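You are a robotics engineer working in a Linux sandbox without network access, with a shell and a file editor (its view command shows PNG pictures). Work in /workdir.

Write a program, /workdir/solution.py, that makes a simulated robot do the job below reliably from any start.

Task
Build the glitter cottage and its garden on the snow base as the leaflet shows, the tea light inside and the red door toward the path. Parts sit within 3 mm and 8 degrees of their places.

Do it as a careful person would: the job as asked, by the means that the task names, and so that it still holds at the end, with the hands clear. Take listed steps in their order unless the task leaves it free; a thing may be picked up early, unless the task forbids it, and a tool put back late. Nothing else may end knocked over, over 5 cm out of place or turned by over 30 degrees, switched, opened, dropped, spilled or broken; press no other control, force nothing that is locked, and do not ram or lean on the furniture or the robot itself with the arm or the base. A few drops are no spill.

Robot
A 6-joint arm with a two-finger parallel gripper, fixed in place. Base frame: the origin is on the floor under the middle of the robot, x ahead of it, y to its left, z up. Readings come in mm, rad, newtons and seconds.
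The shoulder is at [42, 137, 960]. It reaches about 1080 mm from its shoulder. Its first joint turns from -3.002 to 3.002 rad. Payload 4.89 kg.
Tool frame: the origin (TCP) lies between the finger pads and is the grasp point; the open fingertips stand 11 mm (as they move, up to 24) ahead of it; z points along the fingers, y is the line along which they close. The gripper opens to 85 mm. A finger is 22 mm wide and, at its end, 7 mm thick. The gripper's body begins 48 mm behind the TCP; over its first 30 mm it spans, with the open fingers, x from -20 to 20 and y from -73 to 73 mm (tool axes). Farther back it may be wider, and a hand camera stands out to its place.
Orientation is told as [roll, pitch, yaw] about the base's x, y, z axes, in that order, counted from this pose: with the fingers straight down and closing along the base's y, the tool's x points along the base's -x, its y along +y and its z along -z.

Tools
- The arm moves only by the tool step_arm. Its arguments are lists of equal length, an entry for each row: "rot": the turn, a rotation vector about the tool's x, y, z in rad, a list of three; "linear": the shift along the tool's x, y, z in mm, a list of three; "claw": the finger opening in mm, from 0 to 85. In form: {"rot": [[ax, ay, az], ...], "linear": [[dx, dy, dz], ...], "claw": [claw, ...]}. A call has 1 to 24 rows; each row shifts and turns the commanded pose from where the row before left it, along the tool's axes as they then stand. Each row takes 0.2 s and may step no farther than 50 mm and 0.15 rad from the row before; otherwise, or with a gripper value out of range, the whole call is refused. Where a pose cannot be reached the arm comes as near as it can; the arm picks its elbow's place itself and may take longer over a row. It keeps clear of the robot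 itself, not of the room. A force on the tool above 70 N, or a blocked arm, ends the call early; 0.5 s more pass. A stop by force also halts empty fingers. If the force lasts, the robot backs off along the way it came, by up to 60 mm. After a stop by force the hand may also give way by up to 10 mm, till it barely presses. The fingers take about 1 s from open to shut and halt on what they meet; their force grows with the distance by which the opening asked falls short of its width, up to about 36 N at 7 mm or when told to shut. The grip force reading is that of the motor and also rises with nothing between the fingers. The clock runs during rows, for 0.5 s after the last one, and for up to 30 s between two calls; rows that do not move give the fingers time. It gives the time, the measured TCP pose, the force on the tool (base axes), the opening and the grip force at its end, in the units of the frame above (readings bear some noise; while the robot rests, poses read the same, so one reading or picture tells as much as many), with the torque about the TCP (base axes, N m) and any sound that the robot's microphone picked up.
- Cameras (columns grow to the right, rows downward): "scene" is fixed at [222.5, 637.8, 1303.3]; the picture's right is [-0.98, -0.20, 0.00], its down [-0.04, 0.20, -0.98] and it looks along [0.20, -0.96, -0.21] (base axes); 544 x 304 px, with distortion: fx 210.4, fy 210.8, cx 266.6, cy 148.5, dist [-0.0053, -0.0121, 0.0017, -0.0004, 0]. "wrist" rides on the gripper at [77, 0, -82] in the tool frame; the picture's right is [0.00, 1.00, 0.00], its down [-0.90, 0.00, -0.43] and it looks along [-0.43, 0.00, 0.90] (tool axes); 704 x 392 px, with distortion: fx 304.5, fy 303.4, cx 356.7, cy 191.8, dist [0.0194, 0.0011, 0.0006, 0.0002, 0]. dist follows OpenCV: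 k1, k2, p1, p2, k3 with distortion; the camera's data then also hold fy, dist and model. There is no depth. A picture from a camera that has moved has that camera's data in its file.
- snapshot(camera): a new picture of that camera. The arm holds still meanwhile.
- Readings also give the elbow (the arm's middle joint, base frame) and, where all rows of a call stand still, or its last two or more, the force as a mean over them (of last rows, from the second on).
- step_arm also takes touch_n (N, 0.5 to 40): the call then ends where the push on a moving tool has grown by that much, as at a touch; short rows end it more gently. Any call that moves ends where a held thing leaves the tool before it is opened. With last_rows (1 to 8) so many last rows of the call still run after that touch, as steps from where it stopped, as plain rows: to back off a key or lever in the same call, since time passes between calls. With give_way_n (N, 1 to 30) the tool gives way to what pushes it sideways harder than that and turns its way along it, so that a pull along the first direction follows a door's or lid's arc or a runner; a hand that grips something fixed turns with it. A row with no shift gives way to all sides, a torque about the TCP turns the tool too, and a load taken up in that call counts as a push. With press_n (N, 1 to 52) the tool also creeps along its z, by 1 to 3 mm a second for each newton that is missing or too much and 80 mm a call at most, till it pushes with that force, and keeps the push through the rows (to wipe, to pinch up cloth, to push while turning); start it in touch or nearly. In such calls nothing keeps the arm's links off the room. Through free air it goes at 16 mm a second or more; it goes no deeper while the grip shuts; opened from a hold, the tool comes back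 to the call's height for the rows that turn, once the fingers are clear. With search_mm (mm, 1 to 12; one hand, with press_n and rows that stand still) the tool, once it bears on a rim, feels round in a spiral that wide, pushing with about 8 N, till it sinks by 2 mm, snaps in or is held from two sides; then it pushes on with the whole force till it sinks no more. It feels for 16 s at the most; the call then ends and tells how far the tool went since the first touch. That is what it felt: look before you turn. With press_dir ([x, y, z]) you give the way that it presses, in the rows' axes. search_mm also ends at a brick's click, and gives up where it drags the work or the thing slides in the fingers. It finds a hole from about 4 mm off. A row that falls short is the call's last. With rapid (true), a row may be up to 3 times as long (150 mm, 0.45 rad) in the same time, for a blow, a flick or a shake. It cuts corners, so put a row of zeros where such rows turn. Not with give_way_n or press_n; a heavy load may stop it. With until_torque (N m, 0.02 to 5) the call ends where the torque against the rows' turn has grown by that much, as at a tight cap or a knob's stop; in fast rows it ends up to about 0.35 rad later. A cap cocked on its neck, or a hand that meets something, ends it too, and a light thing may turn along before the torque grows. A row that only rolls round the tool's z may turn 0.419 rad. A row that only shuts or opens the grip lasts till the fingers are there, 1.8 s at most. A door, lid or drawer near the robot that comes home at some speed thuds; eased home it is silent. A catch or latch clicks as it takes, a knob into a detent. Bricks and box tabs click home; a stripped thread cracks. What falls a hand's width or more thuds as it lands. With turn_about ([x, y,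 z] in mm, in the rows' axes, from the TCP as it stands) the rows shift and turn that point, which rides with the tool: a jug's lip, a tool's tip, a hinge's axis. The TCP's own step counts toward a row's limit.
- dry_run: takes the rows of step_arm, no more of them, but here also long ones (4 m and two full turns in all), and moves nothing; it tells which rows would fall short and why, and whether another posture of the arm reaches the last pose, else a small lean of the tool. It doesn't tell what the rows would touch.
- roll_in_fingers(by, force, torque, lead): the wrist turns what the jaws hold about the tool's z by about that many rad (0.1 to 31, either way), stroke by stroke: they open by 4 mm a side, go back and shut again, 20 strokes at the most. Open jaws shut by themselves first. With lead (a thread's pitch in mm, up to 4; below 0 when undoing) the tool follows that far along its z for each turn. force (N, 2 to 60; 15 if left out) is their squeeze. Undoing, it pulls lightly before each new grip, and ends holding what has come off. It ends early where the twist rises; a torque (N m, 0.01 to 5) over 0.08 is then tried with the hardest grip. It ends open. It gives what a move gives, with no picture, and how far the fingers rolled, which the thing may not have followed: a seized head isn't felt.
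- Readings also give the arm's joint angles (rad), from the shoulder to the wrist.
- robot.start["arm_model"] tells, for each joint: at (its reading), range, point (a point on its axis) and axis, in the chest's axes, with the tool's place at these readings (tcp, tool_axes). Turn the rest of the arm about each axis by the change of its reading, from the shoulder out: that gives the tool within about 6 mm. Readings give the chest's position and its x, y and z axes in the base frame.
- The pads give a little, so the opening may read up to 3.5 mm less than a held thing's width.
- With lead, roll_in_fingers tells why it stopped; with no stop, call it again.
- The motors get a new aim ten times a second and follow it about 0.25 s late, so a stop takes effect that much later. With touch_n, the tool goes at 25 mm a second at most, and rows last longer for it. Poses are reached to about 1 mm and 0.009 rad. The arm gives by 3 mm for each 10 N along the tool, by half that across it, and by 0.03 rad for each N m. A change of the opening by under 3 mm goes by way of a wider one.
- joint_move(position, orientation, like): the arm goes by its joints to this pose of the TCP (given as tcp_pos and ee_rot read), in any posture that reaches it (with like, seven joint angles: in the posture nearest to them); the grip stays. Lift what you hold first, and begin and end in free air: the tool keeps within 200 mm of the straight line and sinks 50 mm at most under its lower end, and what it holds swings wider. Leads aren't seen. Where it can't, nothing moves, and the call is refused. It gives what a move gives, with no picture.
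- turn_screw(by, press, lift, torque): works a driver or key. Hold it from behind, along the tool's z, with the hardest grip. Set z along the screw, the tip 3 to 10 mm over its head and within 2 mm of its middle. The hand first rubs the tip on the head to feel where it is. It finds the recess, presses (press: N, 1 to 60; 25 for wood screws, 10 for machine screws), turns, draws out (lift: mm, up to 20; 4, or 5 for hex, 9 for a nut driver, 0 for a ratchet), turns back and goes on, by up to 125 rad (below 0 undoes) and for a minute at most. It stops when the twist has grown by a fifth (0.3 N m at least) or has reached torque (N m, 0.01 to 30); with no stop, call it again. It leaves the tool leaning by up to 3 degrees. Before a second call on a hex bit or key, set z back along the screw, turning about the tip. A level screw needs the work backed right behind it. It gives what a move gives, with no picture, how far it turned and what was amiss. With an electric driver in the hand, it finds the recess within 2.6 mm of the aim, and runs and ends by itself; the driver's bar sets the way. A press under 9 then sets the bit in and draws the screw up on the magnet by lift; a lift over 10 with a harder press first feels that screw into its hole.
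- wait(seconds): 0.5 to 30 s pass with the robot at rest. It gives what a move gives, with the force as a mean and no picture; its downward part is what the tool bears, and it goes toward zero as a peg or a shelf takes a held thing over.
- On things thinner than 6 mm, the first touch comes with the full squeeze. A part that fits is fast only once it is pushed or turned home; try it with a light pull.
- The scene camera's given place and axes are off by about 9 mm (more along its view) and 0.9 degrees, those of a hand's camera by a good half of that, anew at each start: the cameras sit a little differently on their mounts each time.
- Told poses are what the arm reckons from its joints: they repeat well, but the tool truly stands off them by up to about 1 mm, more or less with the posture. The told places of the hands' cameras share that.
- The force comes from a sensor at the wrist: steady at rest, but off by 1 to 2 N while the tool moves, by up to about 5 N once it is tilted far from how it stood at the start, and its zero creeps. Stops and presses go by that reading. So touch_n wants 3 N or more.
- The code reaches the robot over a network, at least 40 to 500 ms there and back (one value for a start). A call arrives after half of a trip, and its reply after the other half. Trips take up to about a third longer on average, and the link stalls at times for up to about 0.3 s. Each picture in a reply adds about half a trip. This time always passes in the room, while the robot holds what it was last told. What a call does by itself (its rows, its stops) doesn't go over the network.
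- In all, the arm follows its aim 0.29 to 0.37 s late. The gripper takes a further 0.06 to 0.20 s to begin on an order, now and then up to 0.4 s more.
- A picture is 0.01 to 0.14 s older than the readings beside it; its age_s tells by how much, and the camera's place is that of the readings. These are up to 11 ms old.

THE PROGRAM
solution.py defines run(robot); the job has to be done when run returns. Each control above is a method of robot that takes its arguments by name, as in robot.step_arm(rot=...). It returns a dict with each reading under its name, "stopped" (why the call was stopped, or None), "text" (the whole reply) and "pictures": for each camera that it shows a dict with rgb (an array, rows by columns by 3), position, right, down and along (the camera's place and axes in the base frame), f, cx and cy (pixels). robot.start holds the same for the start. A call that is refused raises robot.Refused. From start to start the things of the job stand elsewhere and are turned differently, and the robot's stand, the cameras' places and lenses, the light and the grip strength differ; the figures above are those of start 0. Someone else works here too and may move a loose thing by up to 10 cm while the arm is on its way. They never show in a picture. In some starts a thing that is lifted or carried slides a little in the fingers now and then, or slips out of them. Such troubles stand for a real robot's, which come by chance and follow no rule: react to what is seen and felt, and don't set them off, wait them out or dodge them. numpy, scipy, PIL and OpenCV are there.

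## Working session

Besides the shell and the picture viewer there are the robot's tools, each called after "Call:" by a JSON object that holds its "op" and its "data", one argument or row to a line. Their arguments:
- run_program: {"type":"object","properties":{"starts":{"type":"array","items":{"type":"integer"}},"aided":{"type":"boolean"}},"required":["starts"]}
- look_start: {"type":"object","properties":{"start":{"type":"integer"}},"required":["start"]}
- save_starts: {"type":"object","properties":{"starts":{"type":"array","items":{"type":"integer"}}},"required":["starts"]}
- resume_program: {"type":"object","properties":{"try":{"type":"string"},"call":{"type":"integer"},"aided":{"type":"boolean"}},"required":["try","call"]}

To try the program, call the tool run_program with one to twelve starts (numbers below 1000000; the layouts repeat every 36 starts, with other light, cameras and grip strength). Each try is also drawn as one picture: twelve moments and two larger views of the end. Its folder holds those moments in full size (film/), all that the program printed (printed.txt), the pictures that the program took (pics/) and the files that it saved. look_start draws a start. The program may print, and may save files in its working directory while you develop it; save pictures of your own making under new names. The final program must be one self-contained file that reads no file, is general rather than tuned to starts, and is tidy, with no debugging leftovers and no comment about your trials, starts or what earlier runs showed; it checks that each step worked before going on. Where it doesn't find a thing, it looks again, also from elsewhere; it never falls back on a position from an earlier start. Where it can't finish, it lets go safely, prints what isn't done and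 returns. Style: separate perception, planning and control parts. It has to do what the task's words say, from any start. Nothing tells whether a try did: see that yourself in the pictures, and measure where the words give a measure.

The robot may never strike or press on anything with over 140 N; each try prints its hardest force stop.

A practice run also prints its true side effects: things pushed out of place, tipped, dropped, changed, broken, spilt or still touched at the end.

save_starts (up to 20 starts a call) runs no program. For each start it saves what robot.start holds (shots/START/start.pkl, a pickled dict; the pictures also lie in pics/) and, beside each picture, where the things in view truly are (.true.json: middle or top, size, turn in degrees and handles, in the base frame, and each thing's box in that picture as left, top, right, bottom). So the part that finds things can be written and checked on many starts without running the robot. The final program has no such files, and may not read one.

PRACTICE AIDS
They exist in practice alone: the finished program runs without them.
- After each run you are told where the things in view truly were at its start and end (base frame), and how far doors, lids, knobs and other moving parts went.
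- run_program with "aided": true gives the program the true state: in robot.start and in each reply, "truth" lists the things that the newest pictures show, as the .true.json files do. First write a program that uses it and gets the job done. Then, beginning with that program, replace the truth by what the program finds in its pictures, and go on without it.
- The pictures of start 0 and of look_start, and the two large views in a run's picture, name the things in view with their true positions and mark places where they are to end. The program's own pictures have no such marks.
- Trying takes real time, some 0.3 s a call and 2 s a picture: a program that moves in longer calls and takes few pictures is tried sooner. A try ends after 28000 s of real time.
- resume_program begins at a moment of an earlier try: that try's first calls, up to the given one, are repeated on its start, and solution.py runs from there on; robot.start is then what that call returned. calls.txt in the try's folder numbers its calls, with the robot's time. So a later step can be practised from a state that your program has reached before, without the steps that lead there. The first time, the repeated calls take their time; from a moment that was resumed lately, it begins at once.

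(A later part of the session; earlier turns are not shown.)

```bash
cd /workdir; cat src/70_arm.py src/75_cell.py; cat dev/rec.py dev/rec_more.py dev/rs.py
```

```text
# =============================================================================
# Control
# =============================================================================

class Arm:
    """Moves the arm through lists of poses, and takes pictures."""

    def __init__(self, robot):
        self.robot = robot
        self.reply = robot.start
        self.aim = self.pose
        self.claw = WIDE_OPEN
        picture = robot.start["pictures"]["wrist"]
        self.mount = inverse(self.pose) @ told_camera(picture)
        self.view = View(picture, self.pose, self.mount, self.opening)

    @property
    def pose(self):
        return told_pose(self.reply)

    @property
    def opening(self):
        return self.reply["opening"]

    @property
    def force(self):
        return np.array(self.reply.get("mean force", self.reply["contact_force"]))

    @property
    def torque(self):
        """In N mm, about the TCP."""
        return 1000 * np.array(self.reply["torque"])

    @property
    def holding(self):
        return self.reply["finger_force"] > 4 and self.opening > max(self.claw, 0.7) + 0.5

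    @property
    def touched(self):
        """Whether the last move ended at a light touch."""
        return "as much as was asked" in (self.reply["stopped"] or "")

    def follow(self, poses, rest=1, **options):
        """Goes through the poses and rests. Tells why it was stopped, or None."""
        poses = list(poses) + [poses[-1] if len(poses) else self.aim] * rest
        for first in range(0, len(poses), 24):
            batch = poses[first:first + 24]
            rows = np.array([as_six(inverse(a) @ b) for a, b in zip([self.aim] + batch, batch)])
            try:
                self.reply = self.robot.step_arm(rot=rows[:, 3:].tolist(), linear=rows[:, :3].tolist(),
                                                 claw=[self.claw] * len(batch), **options)
            except self.robot.Refused as refusal:
                return f"a move was refused: {refusal}"
            distance, angle = gap_between(batch[-1], self.pose)
            astray = distance > 10 or angle > 0.06
            self.aim = self.pose if self.reply["stopped"] or astray else batch[-1]
            if self.reply["stopped"] or astray:
                return self.reply["stopped"] or "the arm fell short"
        return None

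    def shift(self, shift, step=20.0, **options):
        return self.follow(line_of_poses(self.aim, shifted(self.aim, shift), step), **options)

    def correct(self, goal, step=20.0, **options):
        """Goes straight to a goal, allowing for how far the arm now stands off its aim."""
        aim = frame(self.aim[:3, 3] + goal[:3, 3] - self.pose[:3, 3], goal[:3, :3] @ self.pose[:3, :3].T @ self.aim[:3, :3])
        return self.follow(line_of_poses(self.aim, aim, step), **options)

    def settle(self, point, goal, tolerance):
        """Brings a point of the tool over a goal, more finely than the arm's smallest step.

        A correction of less than a millimetre is ignored by the arm, but after a small detour along
        one axis it lands anew on that axis. tolerance is a matrix that maps errors (x, y) to a size of 1.
        Gives the number of moves that it took.
        """
        bias = np.zeros((2, 2))
        for attempt in range(24):
            error = (apply(self.pose, point) - goal)[:2]
            if norm(tolerance @ error) < 1 + attempt / 20:
                break
            radial = unit(self.pose[:2, 3])
            axes = np.array([radial, [-radial[1], radial[0]]])
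            parts = axes @ error
            axis = np.argmax(norm(axes @ tolerance.T) * abs(parts))
            bias[axis] += 1
            way = np.r_[axes[axis], 0]
            end = shifted(self.aim, -way * parts[axis] / (1 if abs(parts[axis]) > 0.8 else 1 + bias[axis, 0] / 2))
            detour = shifted(end, way * (3 + 0.37 * (attempt % 5)))
            if self.follow([detour, detour, end], rest=1):
                break
        note("   settled", attempt, error)  #DBG
        return attempt

    def grip(self, claw):
        self.claw = float(np.clip(claw, 0, WIDE_OPEN))
        self.follow([], rest=3)

    def picture(self):
        picture = self.robot.snapshot(camera="wrist")["pictures"]["wrist"]
        self.view = View(picture, self.pose, self.mount, self.opening, self.view)
        return self.view


class Cell:
    """The arm, the scene and the grasp: moves and looks that keep the three in step."""

    def __init__(self, robot):
        self.start = robot.start
        self.arm = Arm(robot)
        self.scene = Scene()
        self.motion = Motion(Kinematics(robot.start), self.scene)
        self.grasp = None
        self.surveys = 0

    @property
    def held(self):
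        return self.grasp.part if self.grasp else None

    @property
    def load(self):
        return (self.held, self.grasp.pose) if self.grasp else None

    def expect(self, stop=None, touch_is_fine=False):
        """Raises Trouble if a move was stopped or the held part has left the hand."""
        part = self.held
        if part:
            part.pose = self.arm.pose @ self.grasp.pose
        if part and ("left the tool" in (stop or "") or not self.arm.holding):
            self.grasp = None
            self.scene.lose(part)
            raise Surprise(f"the {part.name} slipped out of the fingers")
        if stop and not (touch_is_fine and self.arm.touched):
            raise Surprise(stop)

    def go(self, poses, **options):
        self.arm.aim = self.arm.pose
        self.expect(self.arm.follow(poses, **options))

    def travel(self, goal):
        """Goes to a pose by a clear way; a hand that is hemmed in first backs out upward, by feel."""
        arm, motion = self.arm, self.motion
        opening = max(arm.claw, arm.opening)
        route = motion.route(arm.pose, goal, opening, self.load)
        if not route and arm.pose[2, 3] < self.scene.table.height + 200:
            arm.aim = arm.pose
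            self.expect(arm.shift(way_up(arm.pose) * 50, 5, touch_n=8))
            route = motion.route(arm.pose, goal, opening, self.load)
        if not route:
            raise Trouble("no clear way for the arm")
        self.go(route)

    def confirm(self, thing, views, reach=6.0):
        if not self.scene.refit(thing, views, reach):
            if isinstance(thing, Part):
                self.scene.doubt(thing)
            raise Surprise(f"the {thing.name} is not where it was")

    def look(self):
        self.expect()
        return self.arm.picture()

    def find_table(self):
        """Rises, and looks from higher up till the table, the base and the leaflet are found."""
        arm, scene, kinematics = self.arm, self.scene, self.motion.kinematics
        ground = green_ground([arm.view, View(self.start["pictures"]["scene"])], USUAL_TABLE_HEIGHT)
        bearing = np.arctan2(*np.median(ground, axis=0)[::-1]) if len(ground) else 0.0
        wrist = np.r_[arm.pose[:2, 3], kinematics.origin[2] + 520]
        views = []
        for yaw in (bearing, bearing + 0.7, bearing - 0.7):
            rotation = hand_rotation(yaw, 0.25)
            self.go(kinematics.sweep(arm.pose, frame(wrist + kinematics.tool_length * rotation[:, 2], rotation)))
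            views.append(self.look())
            if len(green_ground(views, USUAL_TABLE_HEIGHT)) > 6000:
                break
        else:
            raise Trouble("the table is not in sight")
        for side in (0.15, -0.15, 0.4, -0.4):
            scene.table = table = Table.around(green_ground(views, USUAL_TABLE_HEIGHT), USUAL_TABLE_HEIGHT)
            pose = self.motion.overlook(table.point(-1.15, side, 560), table.point(0.15, side), arm.mount)
            self.go(kinematics.sweep(arm.pose, pose))
            views.append(self.look())
            for rise in (0, -30, 30, -60, 60) if side != 0.15 else ():
                height = USUAL_TABLE_HEIGHT + rise
                scene.table = Table.around(green_ground(views, height), height)
                search = Search(views[-2:], scene.table)
                if scene.find_base(search, 12):
                    search.explain([scene.base])
                    if scene.find_leaflet(search):
                        return views
        raise Trouble("the snow base and the leaflet are not in sight")

    def calibrate(self, far_views):
        """Looks at the base from several sides to learn how the camera sits on the hand."""
        scene = self.scene
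        poses = self.motion.viewpoints(scene.base.pose[:3, 3], (210, 270), (0.15, 0.5, 0.8), self.arm.mount, headroom=125)
        if len(poses) < 5:
            raise Trouble("no room to look at the snow base")
        distances = norm((poses @ self.arm.mount)[:, :3, 3] - scene.base.pose[:3, 3])
        chosen, novelty = [], np.full(len(poses), 1.0)
        for _ in range(5):
            chosen.append(poses[np.argmax(novelty / distances ** 2)])
            novelty = np.minimum(novelty if len(chosen) > 1 else np.inf, norm(norm(poses[:, :3, :3] - chosen[-1][:3, :3])))
        views = []
        for index in np.argsort(self.motion.kinematics.solve(chosen)[0][:, 5]):
            self.travel(chosen[index])
            views.append(self.look())
        told_mount = self.arm.mount.copy()
        support = calibrate(scene.base, views, [scene.base_in(view) for view in views])
        note("calibrated", support, self.arm.mount[:3, 3], scene.base.pose[:3, 3])  #DBG
        if support < 0.8:
            self.arm.mount[:] = told_mount
            raise Trouble("the pictures of the snow base do not agree")
        height = scene.base.pose[2, 3] - BASE_HEIGHT
        scene.table = Table.around(green_ground(far_views, height), height)

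    def look_around(self, target, count, distances, tilts, headroom):
        """Yields so many views of a point, each from as new a side as the arm reaches."""
        poses = self.motion.viewpoints(target, distances, tilts, self.arm.mount, headroom=headroom)
        if not len(poses):
            poses = self.motion.viewpoints(target, (260, 320, 380), (0.3, 0.6, 0.9), self.arm.mount, headroom=headroom)
        cameras = poses.reshape(-1, 4, 4) @ self.arm.mount
        merits = np.array([-norm(camera[:3, 3] - target) / 400 - 0.2 * abs(camera[2, 0])
                           - 0.4 * (cast(self.scene.things(), camera[:3, 3], camera[None, :3, 2])[0][0]
                                    < norm(camera[:3, 3] - target) - 25) for camera in cameras])
        novelty = np.ones(len(poses))
        for _ in range(min(count, len(poses))):
            best = np.argmax(novelty + merits)
            novelty = np.minimum(novelty, norm(cameras[:, :3, 2] - cameras[best, :3, 2]) / 1.5)
            self.travel(poses[best])
            yield self.look()

    def survey(self):
        """Looks over the whole table, each time from somewhere else, and finds everything on it."""
        scene, table, views = self.scene, self.scene.table, []
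        drift = (0.0, 0.3, -0.25)[self.surveys % 3]
        self.surveys += 1
        for eye, target in (((-1.1, 0.55, 420), (-0.1, 0.5)), ((-0.6, 0.05, 440), (0.05, 0.0)),
                            ((-1.0, -0.35, 400), (-0.1, -0.5)), ((-0.4, -0.45, 380), (0.25, -0.6))):
            depth = max(eye[0] + drift, -0.7 if self.grasp else -2)
            eye = table.point(depth, eye[1] * (1 - abs(drift)), eye[2] + 100 * abs(drift))
            self.travel(self.motion.overlook(eye, table.point(*target), self.arm.mount))
            views.append(self.look())
            if self.grasp:
                views[-1].load = [apply(self.grasp.pose, piece.corners) for piece in self.held.solid.pieces]
            else:
                self.arm.claw = WIDE_OPEN
        if not scene.find_all(views, self.held):
            raise Trouble("the base, the rack or the leaflet is not in sight")
        if not self.grasp and self.find_missing(views):
            for part in scene.parts[::-1]:
                if part.seat:
                    scene.verify(part, views)
            self.find_missing(views)

    def find_missing(self, far_views):
        """Looks closely at the likeliest places for each part that is in doubt. Tells whether all were found."""
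        scene = self.scene
        for part in filter(scene.in_doubt, scene.parts):
            targets = [] if part.pose is None else [part.centre]
            part.forget()
            for target in targets + scene.likely_places(part, far_views):
                note("  seed", part.name, target)  #DBG
                views = list(self.look_around(target, 3, (200, 245, 290), (0.15, 0.45, 0.75), HOUSE_HEIGHT + 10))
                if views and scene.find_fallen(part, target, views):
                    break
        missing = {part.kind for part in scene.parts if part.pose is None}
        scene.doubted = {kind: point for kind, point in scene.doubted.items() if kind in missing}
        return not missing

    def find_nose(self, snowman):
        """Looks at the snowman from one side after another till its nose shows."""
        views = []
        for view in self.look_around(snowman.centre, 4, (150, 200), (0.6, 0.85), 80):
            views.append(view)
            self.confirm(snowman, views)
            snowman.nose_seen = self.scene.find_nose(snowman, views) > 0.8
            if snowman.nose_seen:
                return

    def inspect(self):
        """Looks at the build from three sides. Tells whether every part that shows is in its seat."""
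        scene = self.scene
        views = list(self.look_around(scene.base.pose[:3, 3] + UP * 30, 3, (260, 310), (0.6, 0.9), 150))
        self.confirm(scene.base, views)
        scene.align(scene.base.pose, views)
        for part in scene.parts[::-1]:
            scene.verify(part, views, close=True)
        return all(part.home for part in scene.parts)

    def stand_clear(self):
        table = self.scene.table
        self.travel(self.motion.overlook(table.point(-1.0, 0, 420), table.point(0, 0), self.arm.mount))
"""plans the recovery from each stored fall with the job's own logic"""
from common import *
load()
exec(''.join(open('scn.py').readlines()[2:]).split("if __name__")[0])
from phys import drop
off=lambda a,b:''
F=[f for n in sorted(glob.glob('falls*.pkl')) for f in pickle.load(open(n,'rb'))]
def restore(f):
    sc,P=setup(f['layout']); big=[sc.base,sc.rack,sc.leaflet]; homes={sc.base:sc.base.pose,sc.rack:sc.rack.pose}
    for t,p in zip(big+sc.parts,f['poses']): t.pose=p.copy()
    for p,h,k in zip(sc.parts,f['holders'],f['seats']): p.holder=None if h is None else big[h]; p.seat=None if k is None else LEAFLET_ORDER[k]
    p=sc.parts[f['part']]; p.forget(); p.pose=f['pose'].copy(); sc.find_support(p); return sc,P,p,homes
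def lie(sc,p):
    low=p.corners[:,2].min()-sc.table.height; a=np.degrees(np.arccos(abs(p.pose[2,1]))) if p.kind.flat else np.degrees(lean_of(p.pose))
    return f"{p.name} a{a:.0f} z{low:.0f} r{norm(p.centre[:2]-[60,0]):.0f}"
class Hands:
    def __init__(s,M,out): s.M=M; s.sc=M.scene; s.out=out; s.hand=s.home=M.overlook(s.sc.table.point(-.4,-.45,380),s.sc.table.point(.25,-.6),SC[0]['mount']); s.rng=np.random.default_rng(0)
    def go(s,goal,op,held=None):
        if not s.M.route(s.hand,goal,op,held): s.out.append('NOROUTE')
        s.hand=goal
    def transfer(s,t):
        p=t.part; H=p.rest@t.grip.pose; s.out.append((p.name[:4] if p is not s.part else '')+('E' if t.grip.edgewise else '')+'%.0f>%.0f'%tuple(np.degrees(np.arccos(np.clip([-H[2,2],-(t.goal@t.grip.pose)[2,2]],-1,1))))+('S' if t.place.seat else 'R' if t.place.holder else 'T')+(f'b{s.M.brush:.0f}' if s.M.brush else ''))
        s.go(shifted(H,overhead(p.solid,p.rest,t.grip)*way_up(H)),t.grip.ajar); s.hand=raised(H,22)
        s.go(raised(t.goal@t.grip.pose,t.place.depth+30),t.grip.width,(p,inverse(t.grip.pose)))
        p.pose=t.place.after.pose if t.place.after else t.goal; p.holder=t.place.holder; p.seat=t.place.seat
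    def slide(s,sl): s.out.append('['+sl.thing.name[:4]+']'); s.sc.move(sl.thing,sl.goal)
exec(open('rec_more.py').read())
def recover(f):
    sc,P,p,homes=restore(f); j=Job.__new__(Job); out=[]; j.scene=sc; j.planner=P; j.homes=homes; j.handling=Hands(P.motion,out); j.handling.part=p
    j.cell=type('C',(),dict(motion=P.motion,grasp=None,scene=sc,find_nose=lambda s,p:setattr(p,'nose_seen',True)))(); head=lie(sc,p); t0=time.time()
    for _ in range(14):
        if p.home or p.standing and not sc.on_base(p) and p.kind is not j.open_seats[0].kind: break
        try: j.with_least_brush(j.fill,j.open_seats[0])
        except Impasse as e: out.append('FAIL'); break
    else: out.append('FAIL-LOOP')
    return f"{head} {time.time()-t0:.0f}s "+' '.join(out)
if __name__=='__main__':
    for i in eval(sys.argv[1]):
        if i<len(F): print(i,F[i]['layout'],recover(F[i]) if F[i]['pose'] is not None else 'FLOOR %s'%LEAFLET_ORDER[F[i]['part']].kind.name,flush=True)
import re,sys,collections
L=sorted((l.strip() for f in ('r0.log','r1.log') for l in open(f) if re.match(r'\d+ ',l)),key=lambda l:int(l.split()[0]))
C=collections.defaultdict(lambda:[0,0,0,0])
for l in L:
    k=re.match(r'\d+ \d+ (?:FLOOR )?([a-z ]+?)(?: a[\dn]|$)',l).group(1); c=C[k]; c[0]+=1; c[1]+='FAIL' in l; c[2]+='FLOOR' in l; c[3]+='NOROUTE' in l
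print({k:v for k,v in C.items()}); print('all',[sum(v[i] for v in C.values()) for i in range(4)])
if len(sys.argv)>1: print('\n'.join(sorted((l[:70] for l in L if sys.argv[1] in l),key=lambda l:l.split()[2])))
```

```bash
cd /workdir; cat src/30_table.py src/37_hunt.py src/40_scene.py
```

```text
# =============================================================================
# Perception: the table
# =============================================================================

USUAL_TABLE_HEIGHT = 750.0


def green_ground(views, height):
    """Points (x, y) of the largest patch at this height that some picture shows in the table's hue."""
    step = 4.0
    grid = np.stack(np.meshgrid(np.arange(-300, 1500, step), np.arange(-1300, 1300, step), [height]), -1)[:, :, 0]
    patch = np.zeros(grid.shape[:2], bool)
    for view in views:
        pixels = view.project(grid)
        patch |= (view.read(view.green.astype(np.uint8), pixels, cv2.INTER_NEAREST) > 0) & view.within(pixels)
    patch = ndimage.binary_opening(patch, np.ones((7, 7)))
    groups, count = ndimage.label(ndimage.binary_dilation(patch, iterations=12))
    if not count:
        return np.zeros((0, 2))
    return grid[patch & (groups == 1 + np.bincount(groups[patch])[1:].argmax())][:, :2]


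@dataclass
class Table:
    """The table top: x of its frame points away from the robot, y to the left."""
    pose: np.ndarray
    half: np.ndarray
    walled_side: float = -1.0
    wall_gaps: np.ndarray = field(default_factory=lambda: np.full(2, -4.0))

    @classmethod
    def around(cls, points, height):
        centre, sides, degrees = cv2.minAreaRect(points.astype(np.float32))
        away = np.arctan2(centre[1], centre[0])
        yaw = away + wrap(np.radians(degrees) - away, np.pi / 2)
        swapped = abs(wrap(yaw - np.radians(degrees), np.pi)) > 1
        return cls(upright(*centre, height, yaw), np.array(sides[::-1] if swapped else sides) / 2 + 2)

    @property
    def height(self):
        return self.pose[2, 3]

    @property
    def yaw(self):
        return yaw_of(self.pose)

    def point(self, depth, side, rise=0.0):
        """A point by its shares (-1 to 1) of the table's half depth and half width."""
        return apply(self.pose, [depth * self.half[0], side * self.half[1], rise])

    def margin(self, points):
        """How far points lie inside the table's edges."""
        return (self.half - abs(apply(inverse(self.pose), points)[..., :2])).min(-1)

    def overhang(self, points):
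        """How far points lie beyond the table's back and beyond its end at the wall."""
        return apply(inverse(self.pose), points)[..., :2] * [1, self.walled_side] - self.half

    def wall_room(self, points):
        return (self.wall_gaps - self.overhang(points)).min(-1)

    def learn_walls(self, rack, things):
        """The rack stands at the open end, and the walls are no nearer than the things show."""
        self.walled_side = -np.sign(apply(inverse(self.pose), rack.centre)[1])
        farthest = self.overhang(np.vstack([thing.corners for thing in things])).max(0)
        self.wall_gaps = np.clip(farthest + 2, self.wall_gaps, 8)


class Prospect:
    """What a view should show of known things, on a coarse grid of its pixels."""

    STEP = 4

    def __init__(self, view, things, table):
        rows, columns = np.indices(view.light.shape[:2])[:, ::self.STEP, ::self.STEP] + (self.STEP - 1) / 2
        rays = view.rays(np.c_[columns.ravel(), rows.ravel()])
        depth, _, colours = cast(things, view.eye, rays)
        depth = np.minimum(depth, (table.height - view.eye[2]) / np.minimum(rays[:, 2], -1e-3))
        self.view, self.depth, self.colours = view, depth.reshape(rows.shape), colours.reshape(rows.shape)
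        self.points = view.eye + rays.reshape(*rows.shape, 3) * self.depth[..., None]
        self.cell = self.STEP * self.depth / view.focal[0]
        self.unknown = (ndimage.binary_dilation(self.colours == "paper", iterations=2)
                        | (self.colours == "table") & (table.margin(self.points) < 10))

    def coarse(self, image):
        return cv2.resize(np.float32(image), self.depth.shape[::-1], interpolation=cv2.INTER_AREA)

    def fine(self, grid):
        return cv2.resize(np.float32(grid), self.view.size, interpolation=cv2.INTER_NEAREST)

    def novelty(self, colours):
        """For each of these colours: how much better each pixel goes with it than with what is expected there."""
        tones, expected = self.view.tones, np.maximum(self.fine(self.unknown), 0.3)
        for name in set(self.colours.ravel()):
            near = self.fine(ndimage.binary_dilation(self.colours == name))
            expected = np.maximum(expected, near * likeness(tones, name))
        return np.stack([(likeness(tones, name) - expected) * ~self.view.fingers() for name in colours])


class Hunt:
    """Finds a part that may lie any way up, by what the views show and the known things do not explain."""

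    def __init__(self, part, views, others, table, floor):
        self.part, self.views, self.others, self.table, self.floor = part, views, others, table, floor
        points, normals, colours = part.solid.skin
        names, numbers, counts = np.unique(colours, return_inverse=True, return_counts=True)
        shares = np.cumsum((colours != "shade") / counts[numbers] ** 0.4)
        pick = np.searchsorted(shares, (np.arange(240) + 0.5) / 240 * shares[-1])
        self.points, self.normals, self.numbers = points[pick] - part.solid.centre, normals[pick], numbers[pick]
        self.prospects = [Prospect(view, others, table) for view in views]
        self.maps = [prospect.novelty(names) for prospect in self.prospects]
        self.random = np.random.default_rng(0)

    def seeds(self, near=None):
        """Yields points around which the views agree on something new in the part's colours, the likeliest first."""
        axes = [np.arange(-half, half, 4) for half in self.table.half] + [np.arange(4, 130, 8)]
        grid = apply(self.table.pose, np.stack(np.meshgrid(*axes, indexing="ij"), -1))
        shares, votes = np.bincount(self.numbers, minlength=len(self.maps[0])) ** 0.3, np.zeros(grid.shape[:3])
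        for view, prospect, maps in zip(self.views, self.prospects, self.maps):
            pixels = view.project(grid).reshape(len(grid), -1, 2)
            new = np.float32(np.max(np.maximum(maps, 0) * shares[:, None, None], axis=0))
            free = view.read(prospect.fine(prospect.depth), pixels) > norm(grid - view.eye).reshape(len(grid), -1) - 6
            votes += (view.read(new, pixels) * free * view.within(pixels)).reshape(votes.shape)
        votes = ndimage.gaussian_filter(votes ** 2, (2, 2, 0.5)) / (1 + axes[2] / 100)
        if near is not None:
            votes *= 0.3 + np.exp(-(norm((grid - near)[..., :2]) / 130) ** 2)
        while votes.max() > 0.01:
            seed = grid[np.unravel_index(votes.argmax(), votes.shape)]
            yield seed
            votes[norm((grid - seed)[..., :2]) < 55] = 0

    def clearance(self, rotations, middles):
        """How far the part is above the table, the base or the rack, for each rotation and place of its middle."""
        points = self.points @ rotations.transpose(0, 2, 1) + middles[:, None]
        return (points[..., 2] - self.floor(points)).min(1)

    def gain(self, rotations, middles, stride=1):
        """How much that is new the part explains, for each rotation and place of its middle."""
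        points = self.points[::stride] @ rotations.transpose(0, 2, 1) + middles[:, None]
        normals = self.normals[::stride] @ rotations.transpose(0, 2, 1)
        total = 0.0
        for view, prospect, maps in zip(self.views, self.prospects, self.maps):
            rays, pixels = points - view.eye, view.project(points)
            columns, rows = np.moveaxis(np.clip(pixels.round().astype(int), 0, view.size - 1), -1, 0)
            distance = norm(rays)
            seen = view.within(pixels) & (distance < prospect.depth[rows // prospect.STEP, columns // prospect.STEP] + 6)
            facing = np.maximum(-(normals * rays).sum(-1) / distance, 0)
            total += 4 * (seen * facing * maps[self.numbers[::stride], rows, columns]).mean(1) / len(self.views)
        return total

    def merit(self, rotations, middles, stride):
        """The gain, less a penalty for being sunk in or afloat."""
        clearance = self.clearance(rotations, middles)
        return self.gain(rotations, middles, stride) - 0.02 * np.maximum(-clearance - 1, 0) - 0.003 * np.maximum(clearance - 2, 0)

    def guesses(self, seed, count=6000):
        """Rotations and middles near a seed: half of them lie on a face of the part's hull, the rest anyhow."""
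        random, solid = self.random, self.part.solid
        faces = Piece(solid.corners, "shade", False).planes[:, :3]
        lying = np.array([swing(unit(face + 1e-4), -UP) for face in faces[random.integers(len(faces), size=200)]])
        lying[:60 * self.part.kind.flat] = turn(np.outer(np.arange(60) % 2 - 0.5, [np.pi, 0, 0]))[:60 * self.part.kind.flat]
        lying = turn(np.outer(random.uniform(0, 2 * np.pi, count // 2), UP)) @ lying[np.arange(count // 2) % len(lying)]
        rotations = np.vstack([lying, Rotation.from_quat(random.normal(size=(count // 2, 4))).as_matrix()])
        middles = seed + random.normal(size=(count, 3)) * [1, 1, 0.3] * (4 + solid.radius / 5)
        dropped = random.random(count) < 0.75
        middles[:, 2] -= dropped * self.clearance(rotations, middles)
        return rotations, middles

    def poses(self, seed):
        """Likely poses near a seed: the best of many guesses, each improved by ever smaller random steps."""
        rotations, middles = self.guesses(seed)
        merits = self.merit(rotations, middles, 4)
        for index, step in enumerate(8 * 0.85 ** np.arange(16)):
            best = np.argsort(-merits)[:max(6, round(64 * 0.8 ** index))]
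            steps = self.random.normal(size=(len(best), 40, 6)) * (self.random.random((len(best), 40, 6)) < 0.5) * step
            steps[:, 0] = 0
            rotations = turn(steps[..., 3:].reshape(-1, 3) * 1.5 / self.part.solid.radius) @ rotations[best].repeat(40, 0)
            middles = steps[..., :3].reshape(-1, 3) + middles[best].repeat(40, 0)
            merits = self.merit(rotations, middles, 2 if index < 6 else 1)
            winners = merits.reshape(-1, 40).argmax(1) + 40 * np.arange(len(best))
            rotations, middles, merits = rotations[winners], middles[winners], merits[winners]
        return [frame(middles[i] - rotations[i] @ self.part.solid.centre, rotations[i]) for i in np.argsort(-merits)]

    def rated(self, pose):
        """A pose fitted to the pictures' edges, and how well it then goes with edges and colours."""
        middle = frame(apply(pose, self.part.solid.centre))
        result = fit(self.part.at(pose), self.views, self.others, (4, 4, 3, 0.1, 0.1, 0.1), 4, middle)
        gain = self.gain(result.pose[None, :3, :3], apply(result.pose, self.part.solid.centre)[None])[0]
        note("   hunted", apply(result.pose, self.part.solid.centre), np.degrees(lean_of(result.pose)), result.support, result.amount, gain)  #DBG
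        return result.pose, result.support * result.amount / (result.amount + 15) + min(gain, 8 * gain)

    def best(self, seed, likely=()):
        """The best pose near a seed and its rating. The likeliest is also tried turned over, as it looks much alike."""
        poses, centre = self.poses(seed), frame(self.part.solid.centre)
        poses = [pose for index, pose in enumerate(poses) if all(gap_between(pose, other)[0] > 4 for other in poses[:index])]
        best = max((self.rated(pose) for pose in poses[:3] + list(likely)), key=lambda rated: rated[1])
        flips = [best[0] @ centre @ frame(rotation=turn(axis * np.pi)) @ inverse(centre) for axis in np.eye(3)]
        return max([best] + [self.rated(pose) for pose in flips[:3 * self.part.kind.flat]], key=lambda rated: rated[1])


# =============================================================================
# Perception: what is where
# =============================================================================

# How far a thing may be off its known pose: along and around the axes of a pivot.
ROUND_ON_TABLE = (4, 4, 0.4, 0.002, 0.002, 0.001)
FLAT_ON_TABLE = (4, 4, 0.4, 0.002, 0.002, 0.05)
IN_GROOVE = (4, 1.2, 0.4, 0.03, 0.003, 0.015)
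IN_SEAT = (0.5, 0.5, 3, 0.03, 0.03, 0.01)
ON_GABLES = (2, 2, 2, 0.03, 0.03, 0.04)
FALLEN = (4, 4, 0.1, 0.003, 0.003, 0.05)


@dataclass(eq=False)
class Part(Thing):
    """A part of the kit. It is loose, stands in the rack or the base (its holder), or is held."""
    kind: Kind = None
    holder: Thing = None
    seat: Seat = None
    nose_seen: bool = False
    failed_grips: list = field(default_factory=list)

    @property
    def standing(self):
        """Whether it is the right way up, and in a groove or slot if it needs one."""
        return lean_of(self.pose) < 0.2 and (self.holder is not None or not self.kind.flat)

    def forget(self):
        self.pose, self.holder, self.seat, self.nose_seen = None, None, None, False

    @property
    def home(self):
        """Whether it sits all the way down in a seat."""
        if not self.seat:
            return False
        offset = apply(inverse(self.holder.pose @ self.seat.pose), self.centre) - self.solid.centre
        return norm(offset[:2]) < 2.8 and offset[2] < (4.2 if self.kind.round else 2.8)

    @property
    def faceless(self):
        """Whether it has a front that has not been seen yet."""
        return self.kind is SNOWMAN and not self.nose_seen

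    @property
    def groove(self):
        """The frame of the floor of the rack's groove under it; None if it is not in the rack."""
        if self.holder is None or self.seat:
            return None
        x, y, _ = apply(inverse(self.holder.pose), self.centre)
        return self.holder.pose @ frame((x, min(GROOVES, key=lambda groove: abs(groove - y)), RACK_FLOOR))

    @property
    def rest(self):
        """The pose at which it is gripped: a plate that leans in a groove comes square between the pads."""
        groove = self.groove
        if groove is None:
            return self.pose
        local = inverse(groove) @ self.pose
        local = frame(rotation=swing(local[:3, 1], [0, np.sign(local[1, 1]), 0])) @ local
        return groove @ shifted(local, [0, -local[1, 3], 0])

    @property
    def play(self):
        """How far it may be off its pose, and the pivot for that."""
        if self.seat:
            return ON_GABLES if self.kind is ROOF else IN_SEAT, self.pose
        if self.holder is not None:
            return IN_GROOVE, self.groove
        if self.standing:
            return ROUND_ON_TABLE if self.kind.round else FLAT_ON_TABLE, self.pose
        return FALLEN, frame(self.centre)


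class Grasp:
    """A part in the hand, and how it sits there by the pictures taken since it last slid."""

    SLIDING = (4, 0.6, 4, 0.01, 0.15, 0.01)

    def __init__(self, part, grip, hand):
        self.part, self.grip = part, grip
        self.pivot = frame(apply(inverse(grip.pose), grip.middle))
        self.first = self.anchor = self.offset_of(inverse(hand) @ part.rest) * [1, 0, 1, 0, 1, 0]
        self.readings = []
< truncated lines 286-392 >
...inverse(thing.pose) @ part.pose
        thing.pose = pose

    def assembly(self, thing, pose):
        """A thing and its riders as they would stand with the thing at this pose."""
        return [thing.at(pose)] + [part.at(pose @ inverse(thing.pose) @ part.pose) for part in self.riders(thing)]

    def fit_at(self, thing, pose, views, spread, reach, pivot=None):
        """Fits a thing from a guessed pose, with its riders along."""
        others = self.things(thing, *self.riders(thing)) + self.assembly(thing, pose)[1:]
        return fit(thing.at(pose), views, others, spread, reach, pivot)

    def refit(self, thing, views, reach=6.0):
        """Brings a thing's pose up to date if the views show it near there, and tells whether they do."""
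        if isinstance(thing, Part):
            (spread, pivot), least = thing.play, 0.3 if thing.seat or thing.kind.bristly else 0.45
        else:
            spread, pivot, least = (2, 2, 0.5, 0.002, 0.002, 0.02), None, 0.6 if thing is self.base else 0.45
        result = self.fit_at(thing, thing.pose, views, spread, reach, pivot)
        note("  refit", thing.name, off(thing.pose, result.pose), result.support, result.amount)  #DBG
        if result.support > least:
            self.move(thing, result.pose)
        return result.support > least

    def align(self, pose, views):
        """If the views show the base near this pose, notes that and shifts each by the little that it is off."""
        fits = [self.fit_at(self.base, pose, [view], (2, 2, 0.5, 0.002, 0.002, 0.004), 5) for view in views]
        note("base", [round(float(f.support), 2) for f in fits], pose[:3, 3])  #DBG
        if np.average([result.support for result in fits], weights=[result.amount + 1 for result in fits]) < 0.68:
            return False
        self.move(self.base, pose)
        for view, result in zip(views, fits):
            if result.support > 0.6:
                view.hand = pose @ inverse(result.pose) @ view.hand
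        return True

    def find_base(self, search, rise=0.5):
        base, views = self.base, search.views
        for guess in itertools.islice(search.candidates(self.assembly(base, frame(UP * BASE_HEIGHT)), turns(72), 300), 2):
            fits = [self.fit_at(base, guess @ upright(0, 0, BASE_HEIGHT, yaw), views, (10, 10, rise, 0.002, 0.002, 0.1), 10)
                    for yaw in turns(2)]
            if self.align(max(fits, key=lambda result: result.support).pose, views):
                return True
        return False

    def base_in(self, view):
        """Where one view shows the bare base, even if the camera's told place is well off."""
        guesses = Search([view], self.table).candidates([self.base.at(frame(UP * BASE_HEIGHT))], [yaw_of(self.base.pose)], 300)
        poses = [self.base.pose] + [raised(guess, BASE_HEIGHT) for guess in itertools.islice(guesses, 1)]
        fits = [fit(self.base.at(pose), [view], [], (10, 10, 10, 0.02, 0.02, 0.05), 14) for pose in poses]
        return max(fits, key=lambda result: result.support).pose

    def find_leaflet(self, search):
        yaws = self.table.yaw + np.linspace(-0.6, 0.6, 25)
        for guess in itertools.islice(search.candidates([self.leaflet.at(np.eye(4))], yaws), 1):
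            fits = [self.fit_at(self.leaflet, guess @ frame((0, slip, 0)), search.views, (8, 8, 1, 0.002, 0.004, 0.05), 12)
                    for slip in range(-36, 37, 12)]
            self.leaflet.pose = max(fits, key=lambda result: result.support).pose
            note("leaflet", self.leaflet.pose[:3, 3], agreement(self.leaflet, search.views, self.things()))  #DBG
            return agreement(self.leaflet, search.views, self.things())[0] > 0.2
        return False

    def find_rack(self, search):
        """The rack's rails look alike, so of its likely places the one counts that also explains its plates."""
        rack, views = self.rack, search.views
        yaws = turns(36, np.pi) + self.table.yaw - np.pi
        guess = next(search.candidates([rack.at(np.eye(4))], yaws), None)
        if guess is None:
            return False
        plates = [part for part in self.parts if part.kind.flat and part.pose is None]
        starts = [guess @ frame((0, slip, 0)) for slip in range(-24, 25, 8)] + [rack.pose] * (rack.pose is not None)
        fits = [fit(rack.at(start), views[:3], self.things(rack), FLAT_ON_TABLE, 6) for start in starts]
        tried, best = [], (0.5, rack.pose, None)
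        for result in sorted(fits, key=lambda result: -result.support):
            if len(tried) < 3 and all(gap_between(result.pose, pose)[0] > 3 for pose in tried):
                tried.append(result.pose)
                rack.pose = result.pose
                merit = self.find_plates(views)
                result = fit(rack, views[:3], self.things(), FLAT_ON_TABLE, 2)
                note("rack", result.pose[:2, 3], result.support, merit)  #DBG
                if result.support + merit > best[0]:
                    best = result.support + merit, result.pose, [part.pose for part in plates]
                for part in plates:
                    part.pose = part.holder = None
        rack.pose = best[1]
        for part, pose in zip(plates, best[2] or ()):
            part.pose, part.holder = pose, None if pose is None else rack
        return best[2] is not None

    def find_plates(self, views):
        """Tells which plate stands in which groove of the rack; gives the sum of their supports."""
        total = 0.0
        for groove in GROOVES:
            place = self.rack.pose @ frame((0, groove, RACK_FLOOR))
            missing = {part.kind: part for part in self.parts if part.kind.flat and part.pose is None}
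            guesses = [(part, place @ upright(0, 0, 0, yaw))
                       for part in missing.values() for yaw in turns(2 // part.kind.alike)]
            merits = [np.prod(agreement(part.at(pose), views, self.things()))
                      + 4 * np.prod(agreement(part.at(pose), views, self.things(), ["red", "pane"]))
                      for part, pose in guesses]
            if guesses and max(merits) > 0:
                part, pose = guesses[np.argmax(merits)]
                result = self.fit_at(part, pose, views, IN_GROOVE, 5)
                if result.support > 0.45:
                    part.pose, part.holder = result.pose, self.rack
                    total += result.support
        return total

    def find_loose(self, part, search):
        best, floor = None, 0.75
        for guess in itertools.islice(search.candidates([part.at(np.eye(4))], [0] if part.kind.round else turns(24, np.pi)), 4):
            result = self.fit_at(part, guess, search.views, ROUND_ON_TABLE if part.kind.round else FLAT_ON_TABLE, 5)
            match, area = agreement(part.at(result.pose), search.views, self.things())
            merit = result.support + min(match, 0.3)
            note("  loose", part.name, result.pose[:2, 3], result.support, match, area)  #DBG
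            if merit > floor and match > 0.05 and area > 100:
                best, floor = result.pose, merit
            if floor > 1.05:
                break
        part.pose = best

    def verify(self, part, views, close=False):
        """Forgets a part unless the views show it where it was, or show too little to tell. Close views also measure it."""
        result = fit(part, views, self.things(), part.play[0], 2.5, part.play[1])
        match, shift = agreement(part, views, self.things())[0], norm(part.at(result.pose).centre - part.centre)
        note("  shows", part.name, result.support, result.amount, match, off(part.pose, result.pose))  #DBG
        if result.amount > 40 and (result.support + min(match, 0.3) < 0.6 or shift > 6):
            self.lose(part)
        elif close and result.amount > 100:
            part.pose = result.pose

    def find_all(self, views, held=None):
        """Finds the large things and the standing parts afresh. Tells whether the large things were all there."""
        for part in self.parts:
            if part is not held and part.pose is not None and not part.seat and (part.standing or part.kind in self.doubted):
                part.forget()
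        if not self.find_base(Search(views, self.table)):
            return False
        for part in self.parts[::-1]:
            if part is not held and part.pose is not None and not part.seat:
                self.verify(part, views)
        search = Search(views, self.table)
        search.explain(self.things(self.rack, self.leaflet, held))
        for thing, find in ((self.leaflet, self.find_leaflet), (self.rack, self.find_rack)):
            if not find(search):
                return False
            search.explain([thing] + self.riders(thing))
        for kind in (ROOF, TEA_LIGHT, SNOWMAN, CREAM_TREE, GREEN_TREE, LANTERN):
            for part in self.parts:
                if part.kind is kind and part.pose is None:
                    self.find_loose(part, search)
                    search.explain([part] if part.pose is not None else [])
        self.table.learn_walls(self.rack, [thing for thing in self.things(self.leaflet, held) if lean_of(thing.pose) < 0.2])
        return True

    def free_seats(self, kind):
        return [seat for seat in LEAFLET_ORDER if seat.kind is kind and all(part.seat is not seat for part in self.parts)]

    def seats_near(self, kind, point):
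        """The poses of the free seats near a point."""
        poses = [self.base.pose @ seat.pose for seat in self.free_seats(kind)]
        return [pose for pose in poses if norm((pose[:3, 3] - point)[:2]) < 110]

    def likely_places(self, part, views):
        """Points at which a missing part may lie: by the views, and by where it was missed."""
        missed = self.doubted.get(part.kind)
        seeds = list(itertools.islice(self.hunt(part, views).seeds(missed), 3))
        if missed is not None and self.table.margin(missed) > 0:
            below = np.r_[missed[:2], self.floor(missed[None])[0] + 15]
            seeds[1:1] = [below] + [apply(pose, part.solid.centre) for pose in self.seats_near(part.kind, missed)]
        return [seed for index, seed in enumerate(seeds) if all(norm((seed - other)[:2]) > 40 for other in seeds[:index])]

    def find_fallen(self, part, target, views):
        """Looks for a part, any way up, in close views of a point. Tells whether it is there."""
        hunt = self.hunt(part, views)
        seeds = [target] + [seed for seed in itertools.islice(hunt.seeds(target), 1) if 15 < norm(seed - target) < 130]
        pose, rating = max((hunt.best(seed, self.seats_near(part.kind, seed)) for seed in seeds), key=lambda rated: rated[1])
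        note("  fallen", part.name, part.at(pose).centre, np.degrees(lean_of(pose)), rating)  #DBG
        if rating > 0.6:
            part.pose = pose
            self.find_support(part)
        return rating > 0.6

    def find_support(self, part):
        """Works out whether a part has come to rest in a seat, in a groove or on the level, and poses it so."""
        kind, centre = part.kind, part.centre
        for seat, yaw in itertools.product(self.free_seats(kind), turns(kind.alike)):
            seated = part.at(spun(self.base.pose @ seat.pose, yaw))
            if norm((seated.centre - centre)[:2]) < 5 and gap_between(seated.pose, part.pose)[1] < 0.15 and not part.faceless:
                part.holder, part.seat = self.base, seat
                return
        rotation, local = part.pose[:3, :3], apply(inverse(self.rack.pose), part.corners)
        foot = local[local[:, 2].argmin()]
        if (kind.flat and abs(rotation[:, 1] @ self.rack.pose[:3, 1]) > 0.99 and foot[2] < RACK_FLOOR + 4
                and abs(foot[0]) < 75 and min(abs(foot[1] - groove) for groove in GROOVES) < 4):
            part.holder = self.rack
            return
        axis = rotation[:, 1 if kind.flat else 2]
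        if abs(axis[2]) > np.cos(0.05 if kind.flat else 0.12):
            rotation = swing(axis * np.sign(axis[2]), UP) @ rotation
        elif kind.round:
            rotation = rotation @ turn(UP * wrap(np.arctan2(rotation[2, 1], rotation[2, 0]), 2 * np.pi / kind.sides))
        part.pose = frame(centre - rotation @ kind.solid.centre, rotation)
        probes = apply(part.pose, kind.solid.probes)
        clearance = (probes[:, 2] - self.floor(probes)).min()
        if abs(clearance) < 3:
            part.pose = raised(part.pose, -clearance)

    def floor(self, points):
        """The height of the table, the base or the rack's floor under points."""
        heights = np.full(points.shape[:-1], self.table.height)
        for thing, top in ((self.base, 0), (self.rack, RACK_FLOOR)):
            inside = (abs(apply(inverse(thing.pose), points)[..., :2]) < thing.solid.high[:2] - 2).all(-1)
            heights[inside] = thing.pose[2, 3] + top
        return heights

    def hunt(self, part, views):
        return Hunt(part, views, self.things(part), self.table, self.floor)

    def changed(self, view):
        """Whether, near the hand, the view shows something on the bare table, or bare table in a thing's stead."""
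        prospect = Prospect(view, self.things(), self.table)
        points, bare = prospect.points, prospect.colours == "table"
        covered = ~bare & (prospect.colours != "shade")
        green = likeness(prospect.coarse(view.tones), "table")
        odd = np.where(bare, (ndimage.distance_transform_edt(bare) * prospect.cell > 10) & (green < 0.1),
                       (ndimage.distance_transform_edt(covered) * prospect.cell > 7) & (green > 0.6))
        odd &= (norm((points - view.hand[:3, 3])[..., :2]) < 140) & (self.table.margin(points) > 25) & ~prospect.unknown
        odd = ndimage.binary_opening(odd & (prospect.coarse(view.fingers(12)) == 0), np.ones((2, 2)))
        note("  odd", (prospect.cell[odd] ** 2).sum())  #DBG
        return (prospect.cell[odd] ** 2).sum() > 150

    def find_nose(self, snowman, views):
        """Turns the snowman's pose to where the pictures show its nose; tells how sure that is."""
        yaws = turns(120)
        nose = np.array([(0, -reach, 37) for reach in (11.5, 12.5, 13.5, 14.5)])
        points = np.vstack([apply(snowman.pose @ upright(0, 0, 0, yaw), nose) for yaw in yaws])
        score = np.zeros(len(points))
        for view in views:
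            pixels, clear = in_sight(view, points)
            distance = norm(points - view.eye)
            depth, _, colour = cast(self.things(), view.eye, unit(points - view.eye))
            clear &= (depth > distance) | (colour == "carrot")
            tones = view.read(view.tones, pixels[None])[0]
            score += clear * (likeness(tones, "carrot") - 0.1) * (view.focal[0] / distance) ** 2
        score = ndimage.gaussian_filter1d(score.reshape(len(yaws), -1).mean(1), 1.5, mode="wrap")
        snowman.pose = snowman.pose @ upright(0, 0, 0, yaws[score.argmax()])
        note("nose", np.degrees(yaw_of(snowman.pose)), score.max())  #DBG
        return score.max()
```

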